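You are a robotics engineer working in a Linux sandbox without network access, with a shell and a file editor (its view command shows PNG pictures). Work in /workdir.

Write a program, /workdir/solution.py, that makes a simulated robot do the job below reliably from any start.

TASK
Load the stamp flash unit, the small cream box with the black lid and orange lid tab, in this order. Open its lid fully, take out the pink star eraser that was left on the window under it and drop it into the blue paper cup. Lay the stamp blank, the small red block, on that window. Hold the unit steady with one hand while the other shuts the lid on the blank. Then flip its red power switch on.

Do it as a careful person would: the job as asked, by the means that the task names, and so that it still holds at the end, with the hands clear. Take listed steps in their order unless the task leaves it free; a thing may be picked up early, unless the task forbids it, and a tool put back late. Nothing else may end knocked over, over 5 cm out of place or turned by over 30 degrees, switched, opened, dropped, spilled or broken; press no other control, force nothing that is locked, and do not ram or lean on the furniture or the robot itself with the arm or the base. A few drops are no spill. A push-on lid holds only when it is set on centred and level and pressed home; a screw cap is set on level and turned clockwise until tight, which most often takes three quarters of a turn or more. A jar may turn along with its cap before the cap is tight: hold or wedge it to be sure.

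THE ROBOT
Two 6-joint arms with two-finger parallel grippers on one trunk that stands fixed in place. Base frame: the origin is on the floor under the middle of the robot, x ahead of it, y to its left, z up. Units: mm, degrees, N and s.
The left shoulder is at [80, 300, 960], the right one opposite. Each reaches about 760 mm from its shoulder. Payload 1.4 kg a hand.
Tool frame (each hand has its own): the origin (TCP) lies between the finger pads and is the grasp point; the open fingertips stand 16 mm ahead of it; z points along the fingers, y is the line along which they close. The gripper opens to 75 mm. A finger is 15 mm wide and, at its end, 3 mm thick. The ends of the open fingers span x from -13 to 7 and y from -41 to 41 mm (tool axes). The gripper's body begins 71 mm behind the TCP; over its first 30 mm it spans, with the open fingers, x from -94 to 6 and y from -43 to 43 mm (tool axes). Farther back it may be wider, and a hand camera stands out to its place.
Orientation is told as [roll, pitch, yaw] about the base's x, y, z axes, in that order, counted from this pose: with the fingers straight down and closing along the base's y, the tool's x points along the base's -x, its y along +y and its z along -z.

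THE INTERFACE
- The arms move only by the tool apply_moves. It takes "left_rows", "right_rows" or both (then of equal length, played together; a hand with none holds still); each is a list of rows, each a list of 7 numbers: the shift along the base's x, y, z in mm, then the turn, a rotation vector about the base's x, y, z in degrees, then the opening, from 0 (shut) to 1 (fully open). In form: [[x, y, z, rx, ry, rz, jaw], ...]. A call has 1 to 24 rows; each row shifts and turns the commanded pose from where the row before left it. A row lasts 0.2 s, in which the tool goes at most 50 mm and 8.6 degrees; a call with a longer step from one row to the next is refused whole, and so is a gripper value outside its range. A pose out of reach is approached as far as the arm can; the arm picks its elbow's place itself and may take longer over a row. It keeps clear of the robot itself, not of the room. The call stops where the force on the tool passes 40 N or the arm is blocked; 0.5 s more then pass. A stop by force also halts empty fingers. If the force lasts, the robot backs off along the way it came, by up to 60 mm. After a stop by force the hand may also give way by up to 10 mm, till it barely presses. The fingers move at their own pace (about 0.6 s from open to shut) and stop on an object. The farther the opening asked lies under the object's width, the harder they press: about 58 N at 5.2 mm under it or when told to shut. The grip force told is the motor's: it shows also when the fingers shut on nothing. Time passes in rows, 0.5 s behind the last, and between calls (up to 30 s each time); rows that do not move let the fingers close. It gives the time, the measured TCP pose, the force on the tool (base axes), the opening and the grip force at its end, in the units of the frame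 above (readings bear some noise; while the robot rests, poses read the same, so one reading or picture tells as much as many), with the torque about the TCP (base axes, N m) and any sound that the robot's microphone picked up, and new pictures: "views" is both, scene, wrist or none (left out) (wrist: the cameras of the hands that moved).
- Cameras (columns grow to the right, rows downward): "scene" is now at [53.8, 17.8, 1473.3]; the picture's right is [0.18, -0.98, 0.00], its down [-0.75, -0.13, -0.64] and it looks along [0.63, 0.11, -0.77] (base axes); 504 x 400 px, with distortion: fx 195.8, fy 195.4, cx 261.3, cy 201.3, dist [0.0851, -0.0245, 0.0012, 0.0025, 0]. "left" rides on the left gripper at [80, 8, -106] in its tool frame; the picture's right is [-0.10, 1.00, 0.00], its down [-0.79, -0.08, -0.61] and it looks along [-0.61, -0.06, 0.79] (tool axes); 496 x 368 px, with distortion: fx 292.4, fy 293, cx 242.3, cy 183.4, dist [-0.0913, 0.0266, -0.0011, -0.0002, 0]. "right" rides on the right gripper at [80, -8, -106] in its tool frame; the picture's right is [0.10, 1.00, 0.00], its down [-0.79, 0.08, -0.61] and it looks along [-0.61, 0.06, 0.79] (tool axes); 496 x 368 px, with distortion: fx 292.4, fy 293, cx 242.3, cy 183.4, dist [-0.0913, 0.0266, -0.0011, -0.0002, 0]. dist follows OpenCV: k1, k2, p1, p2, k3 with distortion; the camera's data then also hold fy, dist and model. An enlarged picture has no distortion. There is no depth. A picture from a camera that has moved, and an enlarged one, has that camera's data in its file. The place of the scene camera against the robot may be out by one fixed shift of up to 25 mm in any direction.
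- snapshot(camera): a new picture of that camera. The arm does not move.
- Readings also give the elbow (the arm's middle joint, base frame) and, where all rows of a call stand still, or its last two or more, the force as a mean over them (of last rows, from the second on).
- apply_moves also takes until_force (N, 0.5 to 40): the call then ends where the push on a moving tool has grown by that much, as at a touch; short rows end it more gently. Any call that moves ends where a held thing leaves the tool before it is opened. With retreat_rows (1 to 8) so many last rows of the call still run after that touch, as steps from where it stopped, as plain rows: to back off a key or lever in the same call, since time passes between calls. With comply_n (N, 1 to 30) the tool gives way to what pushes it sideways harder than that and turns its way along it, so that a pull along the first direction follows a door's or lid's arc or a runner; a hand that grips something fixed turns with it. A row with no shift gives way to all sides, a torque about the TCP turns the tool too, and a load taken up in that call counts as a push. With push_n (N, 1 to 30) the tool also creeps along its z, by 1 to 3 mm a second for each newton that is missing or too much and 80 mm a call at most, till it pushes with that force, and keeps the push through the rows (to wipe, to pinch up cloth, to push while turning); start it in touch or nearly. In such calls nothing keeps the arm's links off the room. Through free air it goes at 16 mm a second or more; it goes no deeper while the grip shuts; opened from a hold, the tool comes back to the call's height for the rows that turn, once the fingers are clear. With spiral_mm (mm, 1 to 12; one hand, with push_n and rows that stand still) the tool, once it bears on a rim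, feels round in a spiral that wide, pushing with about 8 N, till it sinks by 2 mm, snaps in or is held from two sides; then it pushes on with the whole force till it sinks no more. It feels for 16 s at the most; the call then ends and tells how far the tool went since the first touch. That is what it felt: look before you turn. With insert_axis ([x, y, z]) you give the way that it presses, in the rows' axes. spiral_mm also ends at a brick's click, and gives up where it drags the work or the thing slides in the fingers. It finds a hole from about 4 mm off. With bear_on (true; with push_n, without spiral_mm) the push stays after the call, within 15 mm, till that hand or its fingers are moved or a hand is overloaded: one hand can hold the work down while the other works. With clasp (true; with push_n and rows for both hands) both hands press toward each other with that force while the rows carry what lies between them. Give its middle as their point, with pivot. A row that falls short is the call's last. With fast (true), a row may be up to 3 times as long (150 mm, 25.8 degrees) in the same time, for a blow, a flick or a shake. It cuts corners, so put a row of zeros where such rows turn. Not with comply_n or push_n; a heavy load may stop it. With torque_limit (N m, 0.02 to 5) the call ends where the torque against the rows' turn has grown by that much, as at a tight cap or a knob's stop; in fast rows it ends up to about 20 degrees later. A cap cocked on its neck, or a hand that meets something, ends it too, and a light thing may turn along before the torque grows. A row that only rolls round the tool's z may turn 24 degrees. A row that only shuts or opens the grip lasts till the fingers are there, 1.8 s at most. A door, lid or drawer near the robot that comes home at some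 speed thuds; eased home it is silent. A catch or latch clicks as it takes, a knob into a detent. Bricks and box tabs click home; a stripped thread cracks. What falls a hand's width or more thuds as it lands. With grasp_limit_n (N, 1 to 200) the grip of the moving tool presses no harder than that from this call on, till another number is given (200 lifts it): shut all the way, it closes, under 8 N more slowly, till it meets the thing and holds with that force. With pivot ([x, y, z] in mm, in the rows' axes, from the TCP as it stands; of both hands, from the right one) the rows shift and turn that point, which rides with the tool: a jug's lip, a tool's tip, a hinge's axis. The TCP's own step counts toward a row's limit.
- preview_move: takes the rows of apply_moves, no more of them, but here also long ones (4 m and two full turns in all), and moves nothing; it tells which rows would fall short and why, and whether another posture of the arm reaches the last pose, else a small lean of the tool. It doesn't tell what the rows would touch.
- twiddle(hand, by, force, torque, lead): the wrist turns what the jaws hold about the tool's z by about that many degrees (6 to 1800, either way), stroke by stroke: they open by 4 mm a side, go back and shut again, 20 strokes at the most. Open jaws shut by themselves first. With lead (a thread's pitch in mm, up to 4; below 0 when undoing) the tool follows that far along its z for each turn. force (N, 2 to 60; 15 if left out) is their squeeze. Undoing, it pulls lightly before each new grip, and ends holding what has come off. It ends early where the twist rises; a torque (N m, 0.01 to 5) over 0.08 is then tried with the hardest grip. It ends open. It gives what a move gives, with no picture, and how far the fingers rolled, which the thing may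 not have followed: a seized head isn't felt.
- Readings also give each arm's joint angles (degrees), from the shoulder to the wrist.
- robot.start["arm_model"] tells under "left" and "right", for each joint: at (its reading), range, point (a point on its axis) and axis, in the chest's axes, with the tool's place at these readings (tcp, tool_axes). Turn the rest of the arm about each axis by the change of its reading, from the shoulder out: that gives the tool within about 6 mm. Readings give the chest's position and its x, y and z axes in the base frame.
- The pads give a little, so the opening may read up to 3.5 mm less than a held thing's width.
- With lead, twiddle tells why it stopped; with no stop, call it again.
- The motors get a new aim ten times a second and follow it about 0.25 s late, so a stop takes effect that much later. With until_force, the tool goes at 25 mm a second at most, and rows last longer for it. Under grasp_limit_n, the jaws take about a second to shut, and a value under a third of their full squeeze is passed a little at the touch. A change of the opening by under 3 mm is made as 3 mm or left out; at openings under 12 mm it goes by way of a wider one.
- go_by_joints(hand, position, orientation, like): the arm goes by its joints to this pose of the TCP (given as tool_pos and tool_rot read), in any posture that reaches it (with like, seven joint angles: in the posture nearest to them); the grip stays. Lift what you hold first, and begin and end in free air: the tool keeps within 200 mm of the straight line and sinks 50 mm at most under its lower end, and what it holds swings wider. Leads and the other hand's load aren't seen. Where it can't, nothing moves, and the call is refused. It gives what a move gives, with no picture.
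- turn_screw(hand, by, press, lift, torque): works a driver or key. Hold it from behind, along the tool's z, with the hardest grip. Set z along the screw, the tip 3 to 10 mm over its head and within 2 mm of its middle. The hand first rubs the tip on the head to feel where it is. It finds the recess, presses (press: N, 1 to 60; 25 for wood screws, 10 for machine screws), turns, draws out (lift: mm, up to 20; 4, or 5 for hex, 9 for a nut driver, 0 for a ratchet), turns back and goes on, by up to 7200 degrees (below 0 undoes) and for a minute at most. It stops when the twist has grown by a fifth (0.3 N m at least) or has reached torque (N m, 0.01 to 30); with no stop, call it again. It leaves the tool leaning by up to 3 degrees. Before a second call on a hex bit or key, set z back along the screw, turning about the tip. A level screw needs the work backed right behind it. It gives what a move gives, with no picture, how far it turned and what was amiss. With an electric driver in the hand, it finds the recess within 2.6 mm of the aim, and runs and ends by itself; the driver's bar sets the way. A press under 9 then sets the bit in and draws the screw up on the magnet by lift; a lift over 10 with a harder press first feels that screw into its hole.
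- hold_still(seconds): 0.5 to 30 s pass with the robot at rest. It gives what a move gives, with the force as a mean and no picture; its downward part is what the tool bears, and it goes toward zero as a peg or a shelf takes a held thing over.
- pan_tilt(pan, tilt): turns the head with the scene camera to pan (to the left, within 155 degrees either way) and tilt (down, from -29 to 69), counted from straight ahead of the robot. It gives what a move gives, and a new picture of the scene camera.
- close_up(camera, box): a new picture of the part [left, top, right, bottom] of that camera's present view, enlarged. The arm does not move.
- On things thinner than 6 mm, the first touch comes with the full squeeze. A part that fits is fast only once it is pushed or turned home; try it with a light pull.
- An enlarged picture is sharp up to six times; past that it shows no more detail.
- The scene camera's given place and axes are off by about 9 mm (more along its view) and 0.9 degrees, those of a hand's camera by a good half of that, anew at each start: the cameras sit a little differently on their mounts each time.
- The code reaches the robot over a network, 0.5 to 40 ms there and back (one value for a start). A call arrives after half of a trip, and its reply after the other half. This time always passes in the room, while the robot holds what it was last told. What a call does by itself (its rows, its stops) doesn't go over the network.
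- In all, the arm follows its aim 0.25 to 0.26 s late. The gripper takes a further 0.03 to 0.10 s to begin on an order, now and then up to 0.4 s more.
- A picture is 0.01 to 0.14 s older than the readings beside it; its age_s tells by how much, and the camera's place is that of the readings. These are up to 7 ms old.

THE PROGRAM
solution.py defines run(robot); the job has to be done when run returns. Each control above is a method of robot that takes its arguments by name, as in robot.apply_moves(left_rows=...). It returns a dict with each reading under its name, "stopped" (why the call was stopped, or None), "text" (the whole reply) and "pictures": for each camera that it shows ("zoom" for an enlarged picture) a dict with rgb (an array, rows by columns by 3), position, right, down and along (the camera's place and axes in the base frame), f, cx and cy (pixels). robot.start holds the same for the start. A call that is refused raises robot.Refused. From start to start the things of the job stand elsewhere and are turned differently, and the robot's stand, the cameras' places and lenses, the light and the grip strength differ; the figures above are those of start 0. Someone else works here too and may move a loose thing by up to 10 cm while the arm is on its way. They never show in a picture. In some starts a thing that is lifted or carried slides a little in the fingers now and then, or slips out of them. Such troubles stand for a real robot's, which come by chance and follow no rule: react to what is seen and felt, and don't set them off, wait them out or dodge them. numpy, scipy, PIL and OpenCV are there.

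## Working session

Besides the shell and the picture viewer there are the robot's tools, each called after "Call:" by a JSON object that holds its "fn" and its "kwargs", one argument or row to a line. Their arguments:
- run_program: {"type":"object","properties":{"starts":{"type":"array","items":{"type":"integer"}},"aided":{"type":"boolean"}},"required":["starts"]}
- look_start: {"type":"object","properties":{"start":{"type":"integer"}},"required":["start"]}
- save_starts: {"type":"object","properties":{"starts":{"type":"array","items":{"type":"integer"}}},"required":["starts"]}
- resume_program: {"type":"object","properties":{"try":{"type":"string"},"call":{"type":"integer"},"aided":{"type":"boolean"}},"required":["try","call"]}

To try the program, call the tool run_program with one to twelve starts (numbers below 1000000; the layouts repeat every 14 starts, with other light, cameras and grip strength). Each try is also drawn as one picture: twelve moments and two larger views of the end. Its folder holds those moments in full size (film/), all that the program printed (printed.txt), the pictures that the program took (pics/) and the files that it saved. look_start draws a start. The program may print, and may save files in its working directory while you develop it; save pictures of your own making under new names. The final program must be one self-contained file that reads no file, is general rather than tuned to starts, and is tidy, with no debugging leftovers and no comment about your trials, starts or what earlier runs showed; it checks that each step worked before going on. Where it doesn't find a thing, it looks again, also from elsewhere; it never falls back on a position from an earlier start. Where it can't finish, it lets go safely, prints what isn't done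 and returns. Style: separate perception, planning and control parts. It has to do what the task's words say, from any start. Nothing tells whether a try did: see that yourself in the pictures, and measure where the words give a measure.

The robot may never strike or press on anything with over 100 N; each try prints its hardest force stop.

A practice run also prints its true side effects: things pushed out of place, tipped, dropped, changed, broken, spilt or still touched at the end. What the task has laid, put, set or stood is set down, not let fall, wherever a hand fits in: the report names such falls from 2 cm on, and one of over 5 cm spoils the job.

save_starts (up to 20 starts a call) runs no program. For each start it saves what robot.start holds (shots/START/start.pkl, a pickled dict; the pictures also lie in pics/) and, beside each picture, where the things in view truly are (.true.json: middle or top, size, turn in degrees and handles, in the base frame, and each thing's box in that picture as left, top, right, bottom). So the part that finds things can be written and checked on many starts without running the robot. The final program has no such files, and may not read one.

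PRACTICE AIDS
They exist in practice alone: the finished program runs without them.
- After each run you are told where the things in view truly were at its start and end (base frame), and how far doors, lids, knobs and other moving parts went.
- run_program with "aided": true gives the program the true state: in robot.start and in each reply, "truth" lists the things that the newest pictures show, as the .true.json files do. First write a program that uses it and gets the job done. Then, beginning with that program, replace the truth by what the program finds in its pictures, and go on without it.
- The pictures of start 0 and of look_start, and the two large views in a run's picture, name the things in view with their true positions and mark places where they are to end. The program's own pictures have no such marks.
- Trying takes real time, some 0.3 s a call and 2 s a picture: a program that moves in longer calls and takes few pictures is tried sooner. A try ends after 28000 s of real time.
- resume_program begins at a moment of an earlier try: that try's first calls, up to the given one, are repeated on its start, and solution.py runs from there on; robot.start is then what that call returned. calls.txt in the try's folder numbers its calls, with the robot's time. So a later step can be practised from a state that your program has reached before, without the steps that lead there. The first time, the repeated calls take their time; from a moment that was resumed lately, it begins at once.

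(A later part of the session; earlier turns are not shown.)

View /tmp/m0.png

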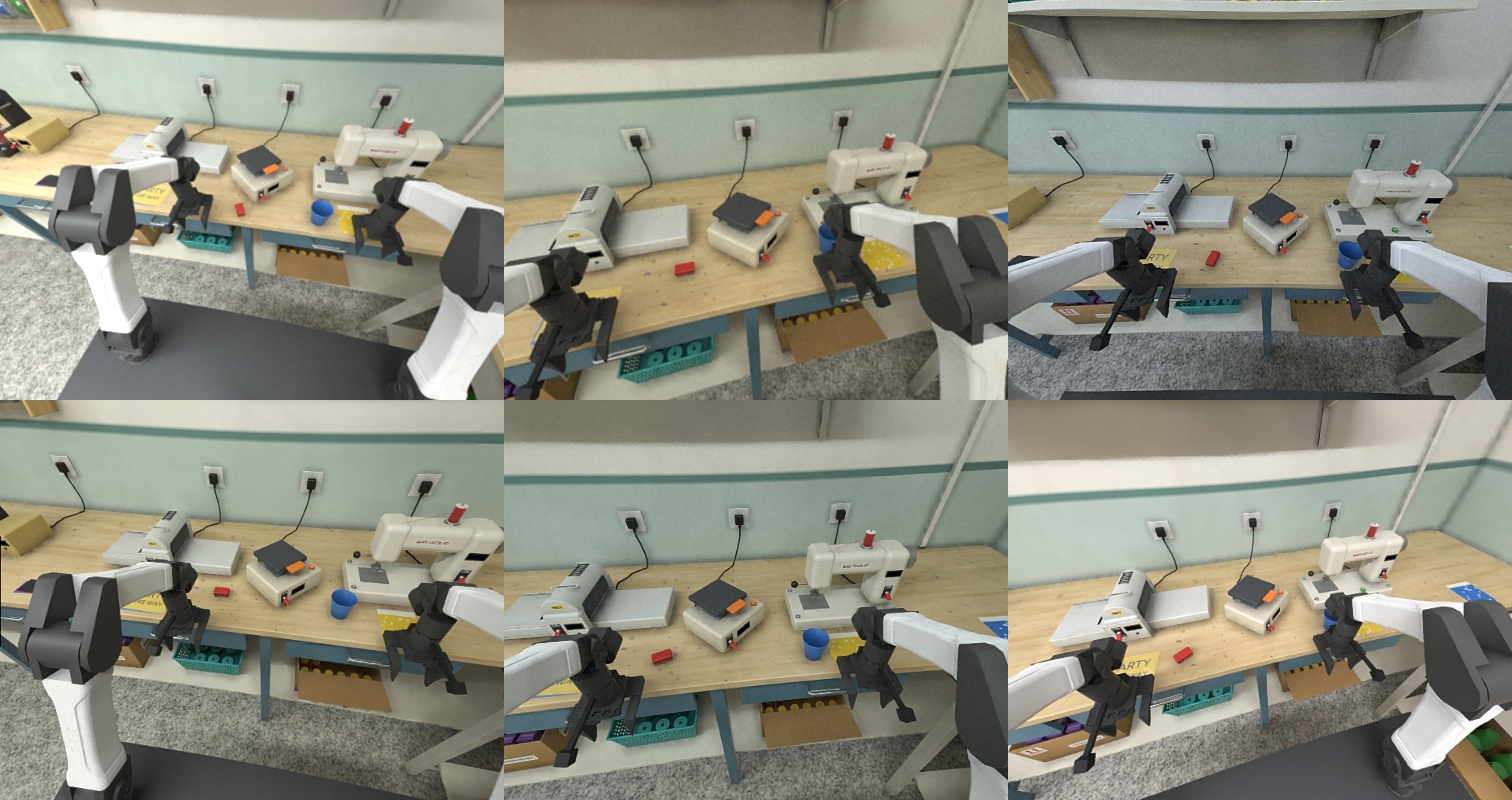

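View /tmp/m6.png

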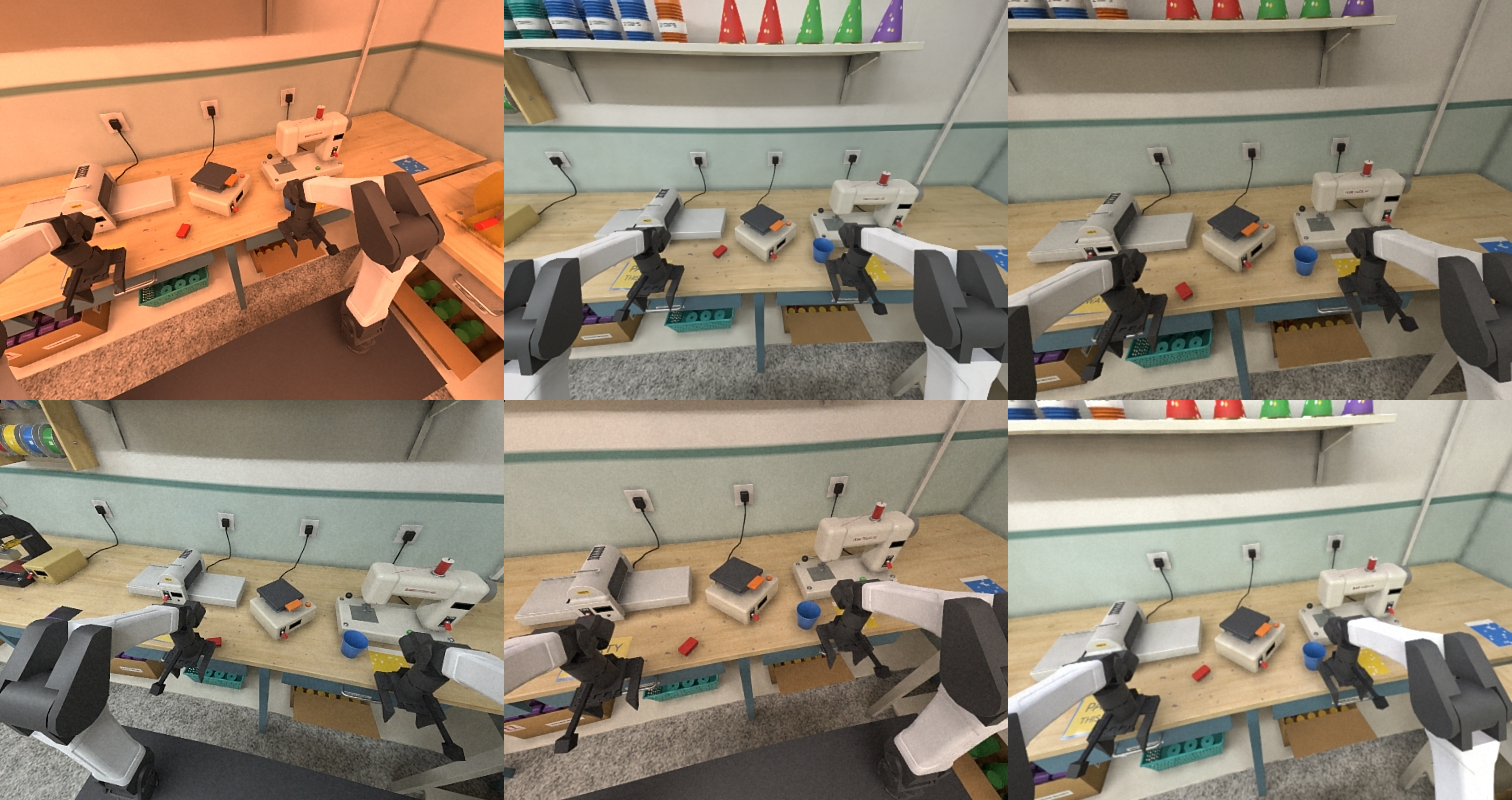

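```bash
cd /workdir; python3 -c "
import json,pickle
for i in range(14):
    t=json.load(open(f'shots/{i}/pics/000_scene.true.json'))['things']
    d=pickle.load(open(f'shots/{i}/start.pkl','rb'))
    print('---',i,d['chest position'],d['head pan, tilt'],d['left_tool_pos'],d['right_tool_pos'],d['pictures']['scene']['position'],d['pictures']['scene']['f'])
    for x in t:
        if any(k in x['name'] for k in ['flash','cup','blank','star']):
            print('  ',{k:v for k,v in x.items() if k not in ('box','moves','tilt')})
    print('   others:',[(x['name'],x['centre']) for x in t if not any(k in x['name'] for k in ['flash','cup','blank','star','drawer'])])
"
```

```text
--- 0 [-0.1, 0.1, 960.0] [10.1, 49.9] [396.3, 302.7, 885.3] [398.9, -298.8, 884.4] [  53.8   17.8 1473.3] 195.8
   {'name': 'flash unit lid', 'centre': [683.0, 113.0, 991.0], 'handles': [[626.0, 56.0, 994.0]], 'axis': [-0.71, 0.71, 0.0], 'pivot': [730.0, 160.0, 990.0], 'now': -0.0, 'shut_open': [0.0, 100.0]}
   {'name': 'treat cup', 'centre': [503.0, -138.0, 915.0], 'size': [76.0, 74.0, 70.0], 'yaw': -123.0, 'foot_top_z': [880.0, 950.0]}
   {'name': 'stamp blank', 'centre': [491.0, 156.0, 891.0], 'size': [54.0, 32.0, 23.0], 'yaw': -154.0, 'foot_top_z': [880.0, 903.0]}
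   {'name': 'stamp flash unit', 'centre': [670.0, 100.0, 931.0], 'size': [200.0, 180.0, 102.0], 'yaw': -45.0, 'foot_top_z': [880.0, 982.0]}
   {'name': 'stamp flash unit power switch', 'centre': [547.0, 76.0, 916.0], 'handles': [[543.0, 72.0, 913.0]], 'axis': [-0.71, 0.71, 0.0], 'pivot': [557.0, 86.0, 922.0], 'now': -0.0, 'shut_open': [0.0, 48.0]}
   {'name': 'stamp flash unit flash button', 'centre': [674.0, 5.0, 964.0], 'handles': [[674.0, 5.0, 968.0]], 'axis': [0.0, 0.0, -1.0], 'now': -0.0, 'shut_open': [0.0, 3.0]}
   others: [('bunting flag', [525.0, -270.0, 880.0]), ('sign pouch', [524.0, 544.0, 882.0]), ('presser foot', [710.0, -176.0, 995.0]), ('tacker handwheel', [700.0, -473.0, 1085.0]), ('thread reel', [700.0, -340.0, 1154.0]), ('laminator', [760.0, 540.0, 960.0])]
--- 1 [-0.1, -0.1, 960.0] [-13.3, 36.9] [395.6, 301.5, 887.5] [397.3, -302.5, 884.4] [  68.   -27.  1498.2] 256.5
   {'name': 'flash unit lid', 'centre': [683.0, -87.0, 991.0], 'handles': [[626.0, -144.0, 994.0]], 'axis': [-0.71, 0.71, 0.0], 'pivot': [730.0, -40.0, 990.0], 'now': -0.0, 'shut_open': [0.0, 100.0]}
   {'name': 'treat cup', 'centre': [570.0, -331.0, 915.0], 'size': [76.0, 74.0, 70.0], 'yaw': 92.0, 'foot_top_z': [880.0, 950.0]}
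   {'name': 'stamp blank', 'centre': [581.0, 103.0, 891.0], 'size': [54.0, 32.0, 23.0], 'yaw': 90.0, 'foot_top_z': [880.0, 903.0]}
   {'name': 'stamp flash unit', 'centre': [670.0, -100.0, 931.0], 'size': [200.0, 180.0, 102.0], 'yaw': -45.0, 'foot_top_z': [880.0, 982.0]}
   {'name': 'stamp flash unit power switch', 'centre': [547.0, -124.0, 916.0], 'handles': [[543.0, -128.0, 913.0]], 'axis': [-0.71, 0.71, 0.0], 'pivot': [557.0, -114.0, 922.0], 'now': -0.0, 'shut_open': [0.0, 48.0]}
   {'name': 'stamp flash unit flash button', 'centre': [674.0, -195.0, 964.0], 'handles': [[674.0, -195.0, 968.0]], 'axis': [0.0, 0.0, -1.0], 'now': -0.0, 'shut_open': [0.0, 3.0]}
   others: [('sign pouch', [520.0, 350.0, 881.0]), ('sign pouch', [524.0, 344.0, 882.0]), ('bunting flag', [525.0, -470.0, 880.0]), ('presser foot', [710.0, -376.0, 995.0]), ('laminator', [760.0, 340.0, 960.0]), ('bar tack machine power switch', [637.0, -620.0, 984.0])]
--- 2 [0.1, -0.2, 960.0] [0.0, 39.3] [303.7, 302.3, 886.1] [306.1, -300.1, 884.4] [6.8800e+01 1.0000e-01 1.4935e+03] 192.3
   {'name': 'flash unit lid', 'centre': [633.0, -37.0, 991.0], 'handles': [[576.0, -94.0, 994.0]], 'axis': [-0.71, 0.71, 0.0], 'pivot': [680.0, 10.0, 990.0], 'now': -0.0, 'shut_open': [0.0, 100.0]}
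   {'name': 'treat cup', 'centre': [476.0, -292.0, 915.0], 'size': [76.0, 74.0, 70.0], 'yaw': -103.0, 'foot_top_z': [880.0, 950.0]}
   {'name': 'stamp blank', 'centre': [477.0, 172.0, 891.0], 'size': [54.0, 32.0, 23.0], 'yaw': -12.0, 'foot_top_z': [880.0, 903.0]}
   {'name': 'stamp flash unit', 'centre': [620.0, -50.0, 931.0], 'size': [200.0, 180.0, 102.0], 'yaw': -45.0, 'foot_top_z': [880.0, 982.0]}
   {'name': 'stamp flash unit power switch', 'centre': [497.0, -74.0, 916.0], 'handles': [[493.0, -78.0, 913.0]], 'axis': [-0.71, 0.71, 0.0], 'pivot': [507.0, -64.0, 922.0], 'now': -0.0, 'shut_open': [0.0, 48.0]}
   {'name': 'stamp flash unit flash button', 'centre': [624.0, -145.0, 964.0], 'handles': [[624.0, -145.0, 968.0]], 'axis': [0.0, 0.0, -1.0], 'now': -0.0, 'shut_open': [0.0, 3.0]}
   others: [('sign pouch', [470.0, 400.0, 881.0]), ('sign pouch', [474.0, 394.0, 882.0]), ('bunting flag', [475.0, -420.0, 880.0]), ('laminator power switch', [580.0, 425.0, 934.0]), ('bar tack machine sew button', [582.0, -490.0, 934.0]), ('presser foot', [660.0, -326.0, 995.0]), ('bar tack machine power switch', [587.0, -570.0, 984.0]), ('laminator', [710.0, 390.0, 960.0])]
--- 3 [0.0, -0.0, 960.0] [9.2, 46.3] [397.4, 303.3, 884.7] [398.9, -302.2, 884.3] [  59.    17.  1479.9] 241.9
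   {'name': 'flash unit lid', 'centre': [733.0, 63.0, 991.0], 'handles': [[676.0, 6.0, 994.0]], 'axis': [-0.71, 0.71, 0.0], 'pivot': [780.0, 110.0, 990.0], 'now': -0.0, 'shut_open': [0.0, 100.0]}
   {'name': 'treat cup', 'centre': [603.0, -145.0, 915.0], 'size': [76.0, 74.0, 70.0], 'yaw': 93.0, 'foot_top_z': [880.0, 950.0]}
   {'name': 'stamp blank', 'centre': [631.0, 254.0, 891.0], 'size': [54.0, 32.0, 23.0], 'yaw': 91.0, 'foot_top_z': [880.0, 903.0]}
   {'name': 'stamp flash unit', 'centre': [720.0, 50.0, 931.0], 'size': [200.0, 180.0, 102.0], 'yaw': -45.0, 'foot_top_z': [880.0, 982.0]}
   {'name': 'stamp flash unit power switch', 'centre': [597.0, 26.0, 916.0], 'handles': [[593.0, 22.0, 913.0]], 'axis': [-0.71, 0.71, 0.0], 'pivot': [607.0, 36.0, 922.0], 'now': -0.0, 'shut_open': [0.0, 48.0]}
   {'name': 'stamp flash unit flash button', 'centre': [724.0, -45.0, 964.0], 'handles': [[724.0, -45.0, 968.0]], 'axis': [0.0, 0.0, -1.0], 'now': -0.0, 'shut_open': [0.0, 3.0]}
   others: [('bunting flag', [575.0, -320.0, 880.0]), ('sign pouch', [574.0, 494.0, 882.0]), ('sign pouch', [570.0, 500.0, 881.0]), ('bar tack machine power switch', [687.0, -470.0, 984.0]), ('presser foot', [760.0, -226.0, 995.0])]
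--- 4 [0.0, -0.1, 959.9] [-5.9, 40.5] [396.7, 300.5, 886.1] [397.2, -303.0, 884.1] [  66.8  -11.7 1491. ] 254.9
   {'name': 'flash unit lid', 'centre': [733.0, 63.0, 991.0], 'handles': [[676.0, 6.0, 994.0]], 'axis': [-0.71, 0.71, 0.0], 'pivot': [780.0, 110.0, 990.0], 'now': -0.0, 'shut_open': [0.0, 100.0]}
   {'name': 'treat cup', 'centre': [567.0, -211.0, 915.0], 'size': [76.0, 74.0, 70.0], 'yaw': 147.0, 'foot_top_z': [880.0, 950.0]}
   {'name': 'stamp blank', 'centre': [595.0, 232.0, 891.0], 'size': [54.0, 32.0, 23.0], 'yaw': -72.0, 'foot_top_z': [880.0, 903.0]}
   {'name': 'stamp flash unit', 'centre': [720.0, 50.0, 931.0], 'size': [200.0, 180.0, 102.0], 'yaw': -45.0, 'foot_top_z': [880.0, 982.0]}
   {'name': 'stamp flash unit power switch', 'centre': [597.0, 26.0, 916.0], 'handles': [[593.0, 22.0, 913.0]], 'axis': [-0.71, 0.71, 0.0], 'pivot': [607.0, 36.0, 922.0], 'now': -0.0, 'shut_open': [0.0, 48.0]}
   {'name': 'stamp flash unit flash button', 'centre': [724.0, -45.0, 964.0], 'handles': [[724.0, -45.0, 968.0]], 'axis': [0.0, 0.0, -1.0], 'now': -0.0, 'shut_open': [0.0, 3.0]}
   others: [('bunting flag', [575.0, -320.0, 880.0]), ('sign pouch', [574.0, 494.0, 882.0]), ('sign pouch', [570.0, 500.0, 881.0]), ('bar tack machine power switch', [687.0, -470.0, 984.0]), ('laminator power switch', [680.0, 525.0, 934.0]), ('presser foot', [760.0, -226.0, 995.0])]
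--- 5 [0.2, 0.2, 959.9] [-14.7, 44.0] [304.8, 299.4, 884.7] [306.9, -300.4, 884.6] [  59.7  -27.8 1484.3] 197.0
   {'name': 'flash unit lid', 'centre': [633.0, -87.0, 991.0], 'handles': [[576.0, -144.0, 994.0]], 'axis': [-0.71, 0.71, 0.0], 'pivot': [680.0, -40.0, 990.0], 'now': -0.0, 'shut_open': [0.0, 100.0]}
   {'name': 'treat cup', 'centre': [473.0, -353.0, 915.0], 'size': [76.0, 74.0, 70.0], 'yaw': 45.0, 'foot_top_z': [880.0, 950.0]}
   {'name': 'stamp blank', 'centre': [479.0, 183.0, 891.0], 'size': [54.0, 32.0, 23.0], 'yaw': 119.0, 'foot_top_z': [880.0, 903.0]}
   {'name': 'stamp flash unit', 'centre': [620.0, -100.0, 931.0], 'size': [200.0, 180.0, 102.0], 'yaw': -45.0, 'foot_top_z': [880.0, 982.0]}
   {'name': 'stamp flash unit power switch', 'centre': [497.0, -124.0, 916.0], 'handles': [[493.0, -128.0, 913.0]], 'axis': [-0.71, 0.71, 0.0], 'pivot': [507.0, -114.0, 922.0], 'now': -0.0, 'shut_open': [0.0, 48.0]}
   {'name': 'stamp flash unit flash button', 'centre': [624.0, -195.0, 964.0], 'handles': [[624.0, -195.0, 968.0]], 'axis': [0.0, 0.0, -1.0], 'now': -0.0, 'shut_open': [0.0, 3.0]}
   others: [('sign pouch', [470.0, 350.0, 881.0]), ('sign pouch', [474.0, 344.0, 882.0]), ('bunting flag', [475.0, -470.0, 880.0]), ('laminator power switch', [580.0, 375.0, 934.0]), ('bar tack machine sew button', [582.0, -540.0, 934.0]), ('presser foot', [660.0, -376.0, 995.0]), ('laminator', [710.0, 340.0, 960.0]), ('bar tack machine power switch', [587.0, -620.0, 984.0])]
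--- 6 [-0.1, -0.1, 959.8] [-21.1, 46.8] [397.8, 299.5, 885.7] [307.0, -300.4, 884.7] [  52.5  -38.1 1478.9] 198.2
   {'name': 'flash unit lid', 'centre': [683.0, -87.0, 991.0], 'handles': [[626.0, -144.0, 994.0]], 'axis': [-0.71, 0.71, 0.0], 'pivot': [730.0, -40.0, 990.0], 'now': -0.0, 'shut_open': [0.0, 100.0]}
   {'name': 'treat cup', 'centre': [510.0, -348.0, 915.0], 'size': [76.0, 74.0, 70.0], 'yaw': 73.0, 'foot_top_z': [880.0, 950.0]}
   {'name': 'stamp blank', 'centre': [534.0, 76.0, 891.0], 'size': [54.0, 32.0, 23.0], 'yaw': -30.0, 'foot_top_z': [880.0, 903.0]}
   {'name': 'stamp flash unit', 'centre': [670.0, -100.0, 931.0], 'size': [200.0, 180.0, 102.0], 'yaw': -45.0, 'foot_top_z': [880.0, 982.0]}
   {'name': 'stamp flash unit power switch', 'centre': [547.0, -124.0, 916.0], 'handles': [[543.0, -128.0, 913.0]], 'axis': [-0.71, 0.71, 0.0], 'pivot': [557.0, -114.0, 922.0], 'now': -0.0, 'shut_open': [0.0, 48.0]}
   {'name': 'stamp flash unit flash button', 'centre': [674.0, -195.0, 964.0], 'handles': [[674.0, -195.0, 968.0]], 'axis': [0.0, 0.0, -1.0], 'now': -0.0, 'shut_open': [0.0, 3.0]}
   others: [('sign pouch', [520.0, 350.0, 881.0]), ('sign pouch', [524.0, 344.0, 882.0]), ('bunting flag', [525.0, -470.0, 880.0]), ('laminator', [760.0, 340.0, 960.0]), ('presser foot', [710.0, -376.0, 995.0])]
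--- 7 [-0.1, -0.2, 959.9] [-2.4, 33.8] [398.3, 296.9, 885.5] [396.9, -300.3, 884.3] [  73.9   -5.  1504.7] 193.5
   {'name': 'flash unit lid', 'centre': [683.0, -37.0, 991.0], 'handles': [[626.0, -94.0, 994.0]], 'axis': [-0.71, 0.71, 0.0], 'pivot': [730.0, 10.0, 990.0], 'now': -0.0, 'shut_open': [0.0, 100.0]}
   {'name': 'treat cup', 'centre': [564.0, -260.0, 915.0], 'size': [76.0, 74.0, 70.0], 'yaw': 105.0, 'foot_top_z': [880.0, 950.0]}
   {'name': 'stamp blank', 'centre': [598.0, 137.0, 891.0], 'size': [54.0, 32.0, 23.0], 'yaw': -36.0, 'foot_top_z': [880.0, 903.0]}
   {'name': 'stamp flash unit', 'centre': [670.0, -50.0, 931.0], 'size': [200.0, 180.0, 102.0], 'yaw': -45.0, 'foot_top_z': [880.0, 982.0]}
   {'name': 'stamp flash unit power switch', 'centre': [547.0, -74.0, 916.0], 'handles': [[543.0, -78.0, 913.0]], 'axis': [-0.71, 0.71, 0.0], 'pivot': [557.0, -64.0, 922.0], 'now': -0.0, 'shut_open': [0.0, 48.0]}
   {'name': 'stamp flash unit flash button', 'centre': [674.0, -145.0, 964.0], 'handles': [[674.0, -145.0, 968.0]], 'axis': [0.0, 0.0, -1.0], 'now': -0.0, 'shut_open': [0.0, 3.0]}
   others: [('sign pouch', [524.0, 394.0, 882.0]), ('sign pouch', [520.0, 400.0, 881.0]), ('bunting flag', [525.0, -420.0, 880.0]), ('presser foot', [710.0, -326.0, 995.0]), ('bar tack machine power switch', [637.0, -570.0, 984.0]), ('laminator', [760.0, 390.0, 960.0]), ('thread reel', [700.0, -490.0, 1154.0])]
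--- 8 [-0.1, -0.0, 960.1] [-5.8, 34.6] [396.8, 300.0, 885.9] [398.4, -299.2, 884.5] [  72.7  -12.2 1503. ] 235.7
   {'name': 'flash unit lid', 'centre': [733.0, 63.0, 991.0], 'handles': [[676.0, 6.0, 994.0]], 'axis': [-0.71, 0.71, 0.0], 'pivot': [780.0, 110.0, 990.0], 'now': -0.0, 'shut_open': [0.0, 100.0]}
   {'name': 'treat cup', 'centre': [587.0, -159.0, 915.0], 'size': [76.0, 74.0, 70.0], 'yaw': -90.0, 'foot_top_z': [880.0, 950.0]}
   {'name': 'stamp blank', 'centre': [540.0, 217.0, 891.0], 'size': [54.0, 32.0, 23.0], 'yaw': -143.0, 'foot_top_z': [880.0, 903.0]}
   {'name': 'stamp flash unit', 'centre': [720.0, 50.0, 931.0], 'size': [200.0, 180.0, 102.0], 'yaw': -45.0, 'foot_top_z': [880.0, 982.0]}
   {'name': 'stamp flash unit power switch', 'centre': [597.0, 26.0, 916.0], 'handles': [[593.0, 22.0, 913.0]], 'axis': [-0.71, 0.71, 0.0], 'pivot': [607.0, 36.0, 922.0], 'now': -0.0, 'shut_open': [0.0, 48.0]}
   {'name': 'stamp flash unit flash button', 'centre': [724.0, -45.0, 964.0], 'handles': [[724.0, -45.0, 968.0]], 'axis': [0.0, 0.0, -1.0], 'now': -0.0, 'shut_open': [0.0, 3.0]}
   others: [('bunting flag', [575.0, -320.0, 880.0]), ('sign pouch', [574.0, 494.0, 882.0]), ('sign pouch', [570.0, 500.0, 881.0]), ('bar tack machine power switch', [687.0, -470.0, 984.0]), ('laminator power switch', [680.0, 525.0, 934.0]), ('presser foot', [760.0, -226.0, 995.0])]
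--- 9 [0.1, -0.1, 960.1] [10.6, 43.5] [305.6, 302.9, 885.6] [306.9, -301.7, 884.5] [  62.    20.3 1485.1] 198.3
   {'name': 'flash unit lid', 'centre': [633.0, 63.0, 991.0], 'handles': [[576.0, 6.0, 994.0]], 'axis': [-0.71, 0.71, 0.0], 'pivot': [680.0, 110.0, 990.0], 'now': -0.0, 'shut_open': [0.0, 100.0]}
   {'name': 'treat cup', 'centre': [502.0, -200.0, 915.0], 'size': [76.0, 74.0, 70.0], 'yaw': 37.0, 'foot_top_z': [880.0, 950.0]}
   {'name': 'stamp blank', 'centre': [435.0, 272.0, 891.0], 'size': [54.0, 32.0, 23.0], 'yaw': 107.0, 'foot_top_z': [880.0, 903.0]}
   {'name': 'stamp flash unit', 'centre': [620.0, 50.0, 931.0], 'size': [200.0, 180.0, 102.0], 'yaw': -45.0, 'foot_top_z': [880.0, 982.0]}
   {'name': 'stamp flash unit power switch', 'centre': [497.0, 26.0, 916.0], 'handles': [[493.0, 22.0, 913.0]], 'axis': [-0.71, 0.71, 0.0], 'pivot': [507.0, 36.0, 922.0], 'now': -0.0, 'shut_open': [0.0, 48.0]}
   {'name': 'stamp flash unit flash button', 'centre': [624.0, -45.0, 964.0], 'handles': [[624.0, -45.0, 968.0]], 'axis': [0.0, 0.0, -1.0], 'now': -0.0, 'shut_open': [0.0, 3.0]}
   others: [('bunting flag', [475.0, -320.0, 880.0]), ('sign pouch', [474.0, 494.0, 882.0]), ('sign pouch', [470.0, 500.0, 881.0]), ('bar tack machine power switch', [587.0, -470.0, 984.0]), ('laminator power switch', [580.0, 525.0, 934.0]), ('presser foot', [660.0, -226.0, 995.0]), ('thread reel', [650.0, -390.0, 1154.0])]
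--- 10 [-0.1, -0.0, 959.8] [-11.5, 47.9] [305.5, 299.4, 885.1] [307.4, -300.1, 884.5] [  56.1  -20.8 1477.1] 210.5
   {'name': 'flash unit lid', 'centre': [633.0, -37.0, 991.0], 'handles': [[576.0, -94.0, 994.0]], 'axis': [-0.71, 0.71, 0.0], 'pivot': [680.0, 10.0, 990.0], 'now': -0.0, 'shut_open': [0.0, 100.0]}
   {'name': 'treat cup', 'centre': [468.0, -240.0, 915.0], 'size': [76.0, 74.0, 70.0], 'yaw': 0.0, 'foot_top_z': [880.0, 950.0]}
   {'name': 'stamp blank', 'centre': [444.0, 141.0, 891.0], 'size': [54.0, 32.0, 23.0], 'yaw': 136.0, 'foot_top_z': [880.0, 903.0]}
   {'name': 'stamp flash unit', 'centre': [620.0, -50.0, 931.0], 'size': [200.0, 180.0, 102.0], 'yaw': -45.0, 'foot_top_z': [880.0, 982.0]}
   {'name': 'stamp flash unit power switch', 'centre': [497.0, -74.0, 916.0], 'handles': [[493.0, -78.0, 913.0]], 'axis': [-0.71, 0.71, 0.0], 'pivot': [507.0, -64.0, 922.0], 'now': -0.0, 'shut_open': [0.0, 48.0]}
   {'name': 'stamp flash unit flash button', 'centre': [624.0, -145.0, 964.0], 'handles': [[624.0, -145.0, 968.0]], 'axis': [0.0, 0.0, -1.0], 'now': -0.0, 'shut_open': [0.0, 3.0]}
   others: [('sign pouch', [470.0, 400.0, 881.0]), ('sign pouch', [474.0, 394.0, 882.0]), ('bunting flag', [475.0, -420.0, 880.0]), ('bar tack machine sew button', [582.0, -490.0, 934.0]), ('presser foot', [660.0, -326.0, 995.0]), ('bar tack machine power switch', [587.0, -570.0, 984.0]), ('laminator', [710.0, 390.0, 960.0])]
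--- 11 [-0.1, -0.1, 960.0] [-11.1, 36.3] [399.8, 299.2, 885.5] [397.9, -297.5, 884.4] [  69.6  -22.6 1499.5] 220.3
   {'name': 'flash unit lid', 'centre': [683.0, -37.0, 991.0], 'handles': [[626.0, -94.0, 994.0]], 'axis': [-0.71, 0.71, 0.0], 'pivot': [730.0, 10.0, 990.0], 'now': -0.0, 'shut_open': [0.0, 100.0]}
   {'name': 'treat cup', 'centre': [542.0, -242.0, 915.0], 'size': [76.0, 74.0, 70.0], 'yaw': 2.0, 'foot_top_z': [880.0, 950.0]}
   {'name': 'stamp blank', 'centre': [579.0, 131.0, 891.0], 'size': [54.0, 32.0, 23.0], 'yaw': -49.0, 'foot_top_z': [880.0, 903.0]}
   {'name': 'stamp flash unit', 'centre': [670.0, -50.0, 931.0], 'size': [200.0, 180.0, 102.0], 'yaw': -45.0, 'foot_top_z': [880.0, 982.0]}
   {'name': 'stamp flash unit power switch', 'centre': [547.0, -74.0, 916.0], 'handles': [[543.0, -78.0, 913.0]], 'axis': [-0.71, 0.71, 0.0], 'pivot': [557.0, -64.0, 922.0], 'now': -0.0, 'shut_open': [0.0, 48.0]}
   {'name': 'stamp flash unit flash button', 'centre': [674.0, -145.0, 964.0], 'handles': [[674.0, -145.0, 968.0]], 'axis': [0.0, 0.0, -1.0], 'now': -0.0, 'shut_open': [0.0, 3.0]}
   others: [('sign pouch', [524.0, 394.0, 882.0]), ('sign pouch', [520.0, 400.0, 881.0]), ('bunting flag', [525.0, -420.0, 880.0]), ('presser foot', [710.0, -326.0, 995.0]), ('bar tack machine power switch', [637.0, -570.0, 984.0]), ('laminator', [760.0, 390.0, 960.0]), ('thread reel', [700.0, -490.0, 1154.0])]
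--- 12 [-0.1, 0.1, 960.0] [-0.8, 39.0] [398.2, 300.3, 885.2] [306.8, -299.9, 885.1] [  69.    -1.6 1494. ] 231.8
   {'name': 'flash unit lid', 'centre': [683.0, -87.0, 991.0], 'handles': [[626.0, -144.0, 994.0]], 'axis': [-0.71, 0.71, 0.0], 'pivot': [730.0, -40.0, 990.0], 'now': -0.0, 'shut_open': [0.0, 100.0]}
   {'name': 'treat cup', 'centre': [475.0, -279.0, 915.0], 'size': [76.0, 74.0, 70.0], 'yaw': -2.0, 'foot_top_z': [880.0, 950.0]}
   {'name': 'stamp blank', 'centre': [573.0, 177.0, 891.0], 'size': [54.0, 32.0, 23.0], 'yaw': -47.0, 'foot_top_z': [880.0, 903.0]}
   {'name': 'stamp flash unit', 'centre': [670.0, -100.0, 931.0], 'size': [200.0, 180.0, 102.0], 'yaw': -45.0, 'foot_top_z': [880.0, 982.0]}
   {'name': 'stamp flash unit power switch', 'centre': [547.0, -124.0, 916.0], 'handles': [[543.0, -128.0, 913.0]], 'axis': [-0.71, 0.71, 0.0], 'pivot': [557.0, -114.0, 922.0], 'now': -0.0, 'shut_open': [0.0, 48.0]}
   {'name': 'stamp flash unit flash button', 'centre': [674.0, -195.0, 964.0], 'handles': [[674.0, -195.0, 968.0]], 'axis': [0.0, 0.0, -1.0], 'now': -0.0, 'shut_open': [0.0, 3.0]}
   others: [('sign pouch', [520.0, 350.0, 881.0]), ('sign pouch', [524.0, 344.0, 882.0]), ('bunting flag', [525.0, -470.0, 880.0]), ('laminator', [760.0, 340.0, 960.0]), ('bar tack machine sew button', [632.0, -540.0, 934.0]), ('presser foot', [710.0, -376.0, 995.0])]
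--- 13 [-0.0, 0.2, 959.9] [-5.6, 44.3] [305.9, 300.6, 884.6] [303.6, -302.5, 884.2] [  62.4  -10.6 1483.7] 217.6
   {'name': 'flash unit lid', 'centre': [633.0, 63.0, 991.0], 'handles': [[576.0, 6.0, 994.0]], 'axis': [-0.71, 0.71, 0.0], 'pivot': [680.0, 110.0, 990.0], 'now': -0.0, 'shut_open': [0.0, 100.0]}
   {'name': 'treat cup', 'centre': [510.0, -179.0, 915.0], 'size': [76.0, 74.0, 70.0], 'yaw': 40.0, 'foot_top_z': [880.0, 950.0]}
   {'name': 'stamp blank', 'centre': [492.0, 313.0, 891.0], 'size': [54.0, 32.0, 23.0], 'yaw': 101.0, 'foot_top_z': [880.0, 903.0]}
   {'name': 'stamp flash unit', 'centre': [620.0, 50.0, 931.0], 'size': [200.0, 180.0, 102.0], 'yaw': -45.0, 'foot_top_z': [880.0, 982.0]}
   {'name': 'stamp flash unit power switch', 'centre': [497.0, 26.0, 916.0], 'handles': [[493.0, 22.0, 913.0]], 'axis': [-0.71, 0.71, 0.0], 'pivot': [507.0, 36.0, 922.0], 'now': -0.0, 'shut_open': [0.0, 48.0]}
   {'name': 'stamp flash unit flash button', 'centre': [624.0, -45.0, 964.0], 'handles': [[624.0, -45.0, 968.0]], 'axis': [0.0, 0.0, -1.0], 'now': -0.0, 'shut_open': [0.0, 3.0]}
   others: [('bunting flag', [475.0, -320.0, 880.0]), ('sign pouch', [474.0, 494.0, 882.0]), ('sign pouch', [470.0, 500.0, 881.0]), ('bar tack machine sew button', [582.0, -390.0, 934.0]), ('bar tack machine power switch', [587.0, -470.0, 984.0]), ('laminator power switch', [580.0, 525.0, 934.0]), ('presser foot', [660.0, -226.0, 995.0]), ('thread reel', [650.0, -390.0, 1154.0])]
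```

```bash
cd /workdir; cat > solution.py <<'EOF'
import numpy as np, pickle
def proj(p,X):
    d=np.array(X,float)-p['position']
    x,y,z=d@p['right'],d@p['down'],d@p['along']
    return p['cx']+p['f']*x/z, p['cy']+p['f']*y/z
def run(robot):
    s=robot.start
    print([t for t in s['truth']] if 'truth' in s else None)
    T={t['name']:t for t in s['truth']}
    U=np.array(T['stamp flash unit']['centre'])
    r=robot.pan_tilt(pan=float(np.degrees(np.arctan2(U[1],U[0]))),tilt=42)
    print(r['text'])
    p=r['pictures']['scene']
    u,v=proj(p,U+[0,0,20])
    r=robot.close_up(camera='scene',box=[int(u-50),int(v-40),int(u+50),int(v+40)])
    print(r['text'], {k:(v if k!='rgb' else v.shape) for k,v in r['pictures']['zoom'].items()})
    u,v=proj(p,T['stamp blank']['centre'])
    r=robot.close_up(camera='scene',box=[int(u-30),int(v-24),int(u+30),int(v+24)])
    print(r['text'], {k:(v if k!='rgb' else v.shape) for k,v in r['pictures']['zoom'].items()})
    r=robot.apply_moves(left_rows=[[0,0,40,0,0,0,1]]*5,right_rows=[[0,0,40,0,0,0,1]]*5,views='both')
    print(r['text'])
    r=robot.apply_moves(left_rows=[[0,-10,0,0,0,-4.5,1]]*10,right_rows=[[5,15,0,0,0,4.5,1]]*10,views='both')
    print(r['text'])
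    r=robot.apply_moves(left_rows=[[10,0,0,-1,-1,0,1]]*10,right_rows=[[8,5,0,1,-1,0,1]]*10,views='both')
    print(r['text'])
    print(r.keys())
    print(robot.preview_move(left_rows=[[200,0,0,0,0,0,1]]*3))
EOF
```

```text
(no output)
```

Call:
{"fn": "run_program", "kwargs": {
  "starts": [0],
  "aided": true
}}

```text
start 0: the program ran to its end; ended at 6 s after 7 calls; force stops 0; side effects: none; picture: runs/003_start0/film.png
truly, at the start (base frame, mm): flash unit lid middle [683.0, 113.0, 991.0], turned to -0.0 degrees (shut 0.0, open 100.0); treat cup middle [503.0, -138.0, 915.0], turned -123.0 degrees; stamp blank middle [491.0, 156.0, 891.0], turned -154.0 degrees; stamp flash unit middle [670.0, 100.0, 931.0], turned -45.0 degrees; stamp flash unit power switch middle [547.0, 76.0, 916.0], turned to -0.0 degrees (shut 0.0, open 48.0); bunting flag middle [525.0, -270.0, 880.0], its own corners [[460.0, -215.0, 880.0], [460.0, -325.0, 880.0], [590.0, -325.0, 880.0], [590.0, -215.0, 880.0]], 100% lying open; sign pouch middle [524.0, 544.0, 882.0], turned -93.0 degrees; heat bench ribbon spool drawer middle [631.0, -198.0, 759.0], slid to 0.0 (shut 0.0, open 315.0); mini notebook drawer middle [631.0, 468.0, 759.0], slid to 0.0 (shut 0.0, open 315.0); presser foot middle [710.0, -176.0, 995.0], slid to 30.0 (shut 0.0, open 30.0); tacker handwheel middle [700.0, -473.0, 1085.0], turned to 0.0 degrees (shut 0.0, open 360.0); thread reel middle [700.0, -340.0, 1154.0], turned -90.0 degrees; stamp flash unit flash button middle [674.0, 5.0, 964.0], slid to -0.0 (shut 0.0, open 3.0); laminator middle [760.0, 540.0, 960.0], turned -90.0 degrees
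truly, at the end (base frame, mm): flash unit lid middle [683.0, 113.0, 991.0], turned to -0.0 degrees (shut 0.0, open 100.0); star eraser middle [670.0, 102.0, 967.0], turned -90.0 degrees; treat cup middle [503.0, -138.0, 915.0], turned -123.0 degrees; stamp blank middle [491.0, 156.0, 891.0], turned -154.0 degrees; flash window top [672.0, 102.0, 960.0], turned -45.0 degrees; stamp flash unit middle [670.0, 100.0, 931.0], turned -45.0 degrees; stamp flash unit power switch middle [547.0, 76.0, 916.0], turned to -0.0 degrees (shut 0.0, open 48.0); bunting flag middle [525.0, -270.0, 880.0], its own corners [[460.0, -215.0, 880.0], [460.0, -325.0, 880.0], [590.0, -325.0, 880.0], [590.0, -215.0, 880.0]], 100% lying open; bar tack machine sew button middle [632.0, -340.0, 934.0], slid to -0.0 (shut 0.0, open 3.0); presser foot middle [710.0, -176.0, 995.0], slid to 30.0 (shut 0.0, open 30.0); bar tack machine power switch middle [637.0, -420.0, 984.0], turned to -0.0 degrees (shut 0.0, open 48.0); heat bench ribbon spool drawer middle [631.0, -198.0, 759.0], slid to 0.0 (shut 0.0, open 315.0); sign pouch middle [524.0, 544.0, 882.0], turned -93.0 degrees; stamp flash unit flash button middle [674.0, 5.0, 964.0], slid to -0.0 (shut 0.0, open 3.0); mini notebook drawer middle [631.0, 468.0, 759.0], slid to 0.0 (shut 0.0, open 315.0); laminator middle [760.0, 540.0, 960.0], turned -90.0 degrees
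truly, parts that move: flash unit lid turns from 0 (shut) to 100 (open) degrees: -0 at the start, -0 to -0 on the way, -0 at the end; stamp flash unit power switch turns from 0 (shut) to 48 (open) degrees: -0 at the start, -0 to -0 on the way, -0 at the end; heat bench ribbon spool drawer slides from 0 (shut) to 315 (open) mm: 0 at the start, 0 to 0 on the way, 0 at the end; mini notebook drawer slides from 0 (shut) to 315 (open) mm: 0 at the start, 0 to 0 on the way, 0 at the end; presser foot slides from 0 (shut) to 30 (open) mm: 30 at the start, 30 to 30 on the way, 30 at the end; tacker handwheel turns from 0 (shut) to 360 (open) degrees: 0 at the start, 0 to 0 on the way, 0 at the end; stamp flash unit flash button slides from 0 (shut) to 3 (open) mm: -0 at the start, -0 to -0 on the way, -0 at the end; bar tack machine sew button slides from 0 (shut) to 3 (open) mm: -0 at the start, -0 to -0 on the way, -0 at the end
5.0], 'size': [76.0, 74.0, 70.0], 'yaw': -123.0, 'tilt': 0, 'foot_top_z': [880.0, 950.0]}, {'name': 'stamp blank', 'centre': [491.0, 156.0, 891.0], 'size': [54.0, 32.0, 23.0], 'yaw': -154.0, 'tilt': 0, 'foot_top_z': [880.0, 903.0]}, {'name': 'flash window', 'top': [672.0, 102.0, 960.0], 'size': [100.0, 80.0], 'yaw': -45.0}, {'name': 'stamp flash unit', 'centre': [670.0, 100.0, 931.0], 'size': [200.0, 180.0, 102.0], 'yaw': -45.0, 'tilt': 0, 'foot_top_z': [880.0, 982.0]}, {'name': 'stamp flash unit power switch', 'centre': [547.0, 76.0, 916.0], 'handles': [[543.0, 72.0, 913.0]], 'moves': 'turns', 'axis': [-0.71, 0.71, 0.0], 'pivot': [557.0, 86.0, 922.0], 'now': -0.0, 'shut_open': [0.0, 48.0]}, {'name': 'bunting flag', 'centre': [525.0, -270.0, 880.0], 'corners': [[590.0, -325.0, 880.0], [590.0, -215.0, 880.0], [460.0, -215.0, 880.0], [460.0, -325.0, 880.0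]], 'top_z': 880.0, 'own_corners': [[460.0, -215.0, 880.0], [460.0, -325.0, 880.0], [590.0, -325.0, 880.0], [590.0, -215.0, 880.0]], 'lies_open': 1.0}, {'name': 'bar tack machine sew button', 'centre': [632.0, -340.0, 934.0], 'handles': [[632.0, -340.0, 938.0]], 'moves': 'slides', 'axis': [0.0, 0.0, -1.0], 'now': -0.0, 'shut_open': [0.0, 3.0]}, {'name': 'presser foot', 'centre': [710.0, -176.0, 995.0], 'handles': [[712.0, -135.0, 1000.0]], 'moves': 'slides', 'axis': [0.0, 0.0, 1.0], 'now': 30.0, 'shut_open': [0.0, 30.0]}, {'name': 'bar tack machine power switch', 'centre': [637.0, -420.0, 984.0], 'handles': [[630.0, -420.0, 981.0]], 'moves': 'turns', 'axis': [0.0, 1.0, 0.0], 'pivot': [650.0, -420.0, 990.0], 'now': -0.0, 'shut_open': [0.0, 48.0]}, {'name': 'heat bench ribbon spool drawer', 'centre': [631.0, -198.0, 759.0], 'handles': [[436.0, -198.0, 796.0]], 'moves': 'slides', 'axis': [-1.0, 0.0, 0.0], 'now': 0.0, 'shut_open': [0.0, 315.0]}, {'name': 'sign pouch', 'centre': [524.0, 544.0, 882.0], 'size': [154.0, 111.0, 1.0], 'yaw': -93.0, 'tilt': 0, 'foot_top_z': [881.0, 882.0]}, {'name': 'stamp flash unit flash button', 'centre': [674.0, 5.0, 964.0], 'handles': [[674.0, 5.0, 968.0]], 'moves': 'slides', 'axis': [0.0, 0.0, -1.0], 'now': -0.0, 'shut_open': [0.0, 3.0]}, {'name': 'mini notebook drawer', 'centre': [631.0, 468.0, 759.0], 'handles': [[436.0, 468.0, 796.0]], 'moves': 'slides', 'axis': [-1.0, 0.0, 0.0], 'now': 0.0, 'shut_open': [0.0, 315.0]}, {'name': 'laminator', 'centre': [760.0, 540.0, 960.0], 'size': [500.0, 230.0, 160.0], 'yaw': -90.0, 'tilt': 0, 'foot_top_z': [880.0, 1040.0]}], 'pictures': {}}
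```

```bash
cd /workdir; ls -R runs/003_start0; cat runs/003_start0/calls.txt; cut -c1-400 runs/003_start0/printed.txt | tail -90
```

```text
runs/003_start0:
calls.txt
film
film.png
pics
printed.txt
solution.py

runs/003_start0/film:
00_0s.png
01_0s.png
02_1s.png
03_1s.png
04_3s.png
05_3s.png
06_4s.png
07_4s.png
08_6s.png
09_6s.png
10_6s.png
11_6s.png

runs/003_start0/pics:
000_left.json
000_left.png
000_right.json
000_right.png
000_scene.json
000_scene.png
001_scene.json
001_scene.png
002_zoom.json
002_zoom.png
003_zoom.json
003_zoom.png
004_left.json
004_left.png
004_right.json
004_right.png
004_scene.json
004_scene.png
005_left.json
005_left.png
005_right.json
005_right.png
005_scene.json
005_scene.png
006_left.json
006_left.png
006_right.json
006_right.png
006_scene.json
006_scene.png
1 1.1 s pan_tilt
2 1.2 s close_up
3 1.2 s close_up
4 2.5 s apply_moves
5 3.6 s apply_moves
6 6.1 s apply_moves
7 6.2 s preview_move
left_wrist_torque: [0.0, 0.02, -0.03]
left_finger_gap: 75.0
left_grasp_force: 0.1
left_joint angles: [-0.3, 26.7, 0.0, 93.3, 60.1, 90.3, -0.3]
left_elbow: [199.2, 300.9, 1196.1]
right_tool_pos: [398.9, -298.8, 884.4]
right_tool_rot: [0.4, -0.4, 0.3]
right_ft_force: [0.2, -0.1, -0.4]
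right_wrist_torque: [-0.05, -0.03, 0.0]
right_finger_gap: 75.0
right_grasp_force: 0.0
right_joint angles: [0.1, 26.8, 0.0, 93.2, 59.6, 89.6, -0.3]
right_elbow: [198.9, -300.1, 1196.1]
chest position: [-0.1, 0.1, 960.0]
chest axes: [[1.0, 0.0, 0.0], [0.0, 1.0, 0.0], [0.0, 0.0, 1.0]]
head pan, tilt: [8.5, 42.0]
4.95 times; it has an f, cx and cy of its own {'position': array([  64.4,   16.4, 1488. ]), 'right': array([ 0.1472, -0.9891,  0.    ]), 'down': array([-0.6624, -0.0986, -0.7427]), 'along': array([ 0.7346,  0.1093, -0.6697]), 'f': 969.3, 'cx': 248.9, 'cy': 213.9, 'age_s': 0.02, 'rgb': (396, 504, 3)}
8.31 times; it has an f, cx and cy of its own {'position': array([  64.4,   16.4, 1488. ]), 'right': array([ 0.1472, -0.9891,  0.    ]), 'down': array([-0.6624, -0.0986, -0.7427]), 'along': array([ 0.7346,  0.1093, -0.6697]), 'f': 1626.4, 'cx': 419.8, 'cy': -121.6, 'age_s': 0.017, 'rgb': (396, 504, 3)}
time: 2.5
left_tool_pos: [395.5, 302.6, 1004.6]
left_tool_rot: [0.3, 0.8, 0.0]
left_ft_force: [-1.1, 0.0, -3.1]
left_wrist_torque: [-0.03, -0.03, -0.02]
left_finger_gap: 75.0
left_grasp_force: 0.0
left_joint angles: [-0.3, 25.8, 0.0, 67.4, 87.7, 90.3, -0.3]
left_elbow: [195.1, 301.0, 1198.1]
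left hand out of reach, approached as far as the arm can: row 4 (row 4: joint 4 at its end (1 is at the shoulder); short by 36.0 mm and 0.0 degrees)
right_tool_pos: [402.1, -298.1, 1010.6]
right_tool_rot: [0.4, -1.7, 0.4]
right_ft_force: [-3.9, -0.5, -2.3]
right_wrist_torque: [0.01, -0.16, -0.01]
right_finger_gap: 75.0
right_grasp_force: 0.0
right_joint angles: [0.1, 25.1, 0.0, 66.6, 86.6, 89.6, -0.2]
right_elbow: [191.8, -300.0, 1199.0]
right hand out of reach, approached as far as the arm can: row 4 (row 4: joint 4 at its end (1 is at the shoulder); short by 34.0 mm and 0.0 degrees)
left joints allow a turn about the tool's z of: [120.0, -120.0]
right joints allow a turn about the tool's z of: [120.0, -120.0]
chest position: [-0.1, 0.1, 960.0]
chest axes: [[1.0, 0.0, 0.0], [0.0, 1.0, 0.0], [0.0, 0.0, 1.0]]
head pan, tilt: [8.5, 42.0]
time: 3.6
left_tool_pos: [395.3, 282.6, 1005.2]
left_tool_rot: [0.3, 0.8, -8.6]
left_ft_force: [4.2, -0.2, -0.1]
left_wrist_torque: [-0.03, -0.01, 0.06]
left_finger_gap: 75.0
left_grasp_force: 0.0
left_joint angles: [3.7, 25.8, 0.0, 67.1, 87.8, 90.3, -4.8]
left_elbow: [194.9, 290.8, 1198.0]
right_tool_pos: [407.2, -276.7, 1009.6]
right_tool_rot: [0.3, -2.3, 6.5]
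right_ft_force: [-2.8, 0.6, -1.6]
right_wrist_torque: [0.02, -0.13, -0.03]
right_finger_gap: 75.0
right_grasp_force: 0.1
right_joint angles: [3.9, 26.1, 0.0, 65.2, 86.4, 89.6, -2.5]
right_elbow: [196.0, -291.0, 1196.8]
right hand out of reach, approached as far as the arm can: row 2 (row 2: joint 4 at its end (1 is at the shoulder); short by 8.0 mm and 2.0 degrees)
left joints allow a turn about the tool's z of: [110.0, -130.0]
right joints allow a turn about the tool's z of: [120.0, -120.0]
chest position: [-0.1, 0.1, 960.0]
chest axes: [[1.0, 0.0, 0.0], [0.0, 1.0, 0.0], [0.0, 0.0, 1.0]]
head pan, tilt: [8.5, 42.0]
time: 6.1
left_tool_pos: [482.7, 282.3, 1010.3]
left_tool_rot: [-6.7, -10.7, -8.4]
left_ft_force: [-4.7, -0.5, -1.2]
left_wrist_torque: [0.06, 0.08, 0.04]
left_finger_gap: 75.0
left_grasp_force: 0.1
left_joint angles: [0.1, 40.3, 0.0, 42.0, 88.1, 81.8, -8.3]
left_elbow: [251.0, 300.2, 1161.0]
left hand out of reach, approached as far as the arm can: row 10 (row 10: joint 4 at its end (1 is at the shoulder); short by 12.0 mm and 1.0 degrees)
right_tool_pos: [482.6, -230.1, 1011.2]
right_tool_rot: [8.9, -12.1, 6.1]
right_ft_force: [-8.0, -0.9, -3.8]
right_wrist_torque: [-0.07, 0.03, 0.02]
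right_finger_gap: 75.0
right_grasp_force: 0.1
right_joint angles: [5.9, 38.2, 0.0, 45.6, 84.1, 81.0, -0.2]
right_elbow: [242.0, -280.8, 1166.9]
left joints allow a turn about the tool's z of: [110.0, -130.0]
right joints allow a turn about the tool's z of: [120.0, -120.0]
chest position: [-0.1, 0.1, 960.0]
chest axes: [[1.0, 0.0, 0.0], [0.0, 1.0, 0.0], [0.0, 0.0, 1.0]]
head pan, tilt: [8.5, 42.0]
dict_keys(['stopped', 'text', 'time', 'left_tool_pos', 'left_tool_rot', 'left_ft_force', 'left_wrist_torque', 'left_finger_gap', 'left_grasp_force', 'left_joint angles', 'left_elbow', 'left hand out of reach, approached as far as the arm can', 'right_tool_pos', 'right_tool_rot', 'right_ft_force', 'right_wrist_torque', 'right_finger_gap', 'right_grasp_force', 'right_joint angles', 'right_elbow', "l
{'stopped': None, 'text': 'left hand would fall short: row 1, 2, 3 (row 1: joint 4 at its end (1 is at the shoulder); short by 197.0 mm and 0.0 degrees; no clear posture reaches the last pose from here)', 'left hand would fall short': 'row 1, 2, 3 (row 1: joint 4 at its end (1 is at the shoulder); short by 197.0 mm and 0.0 degrees; no clear posture reaches the last pose from here)', 'truth': [{'na
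```

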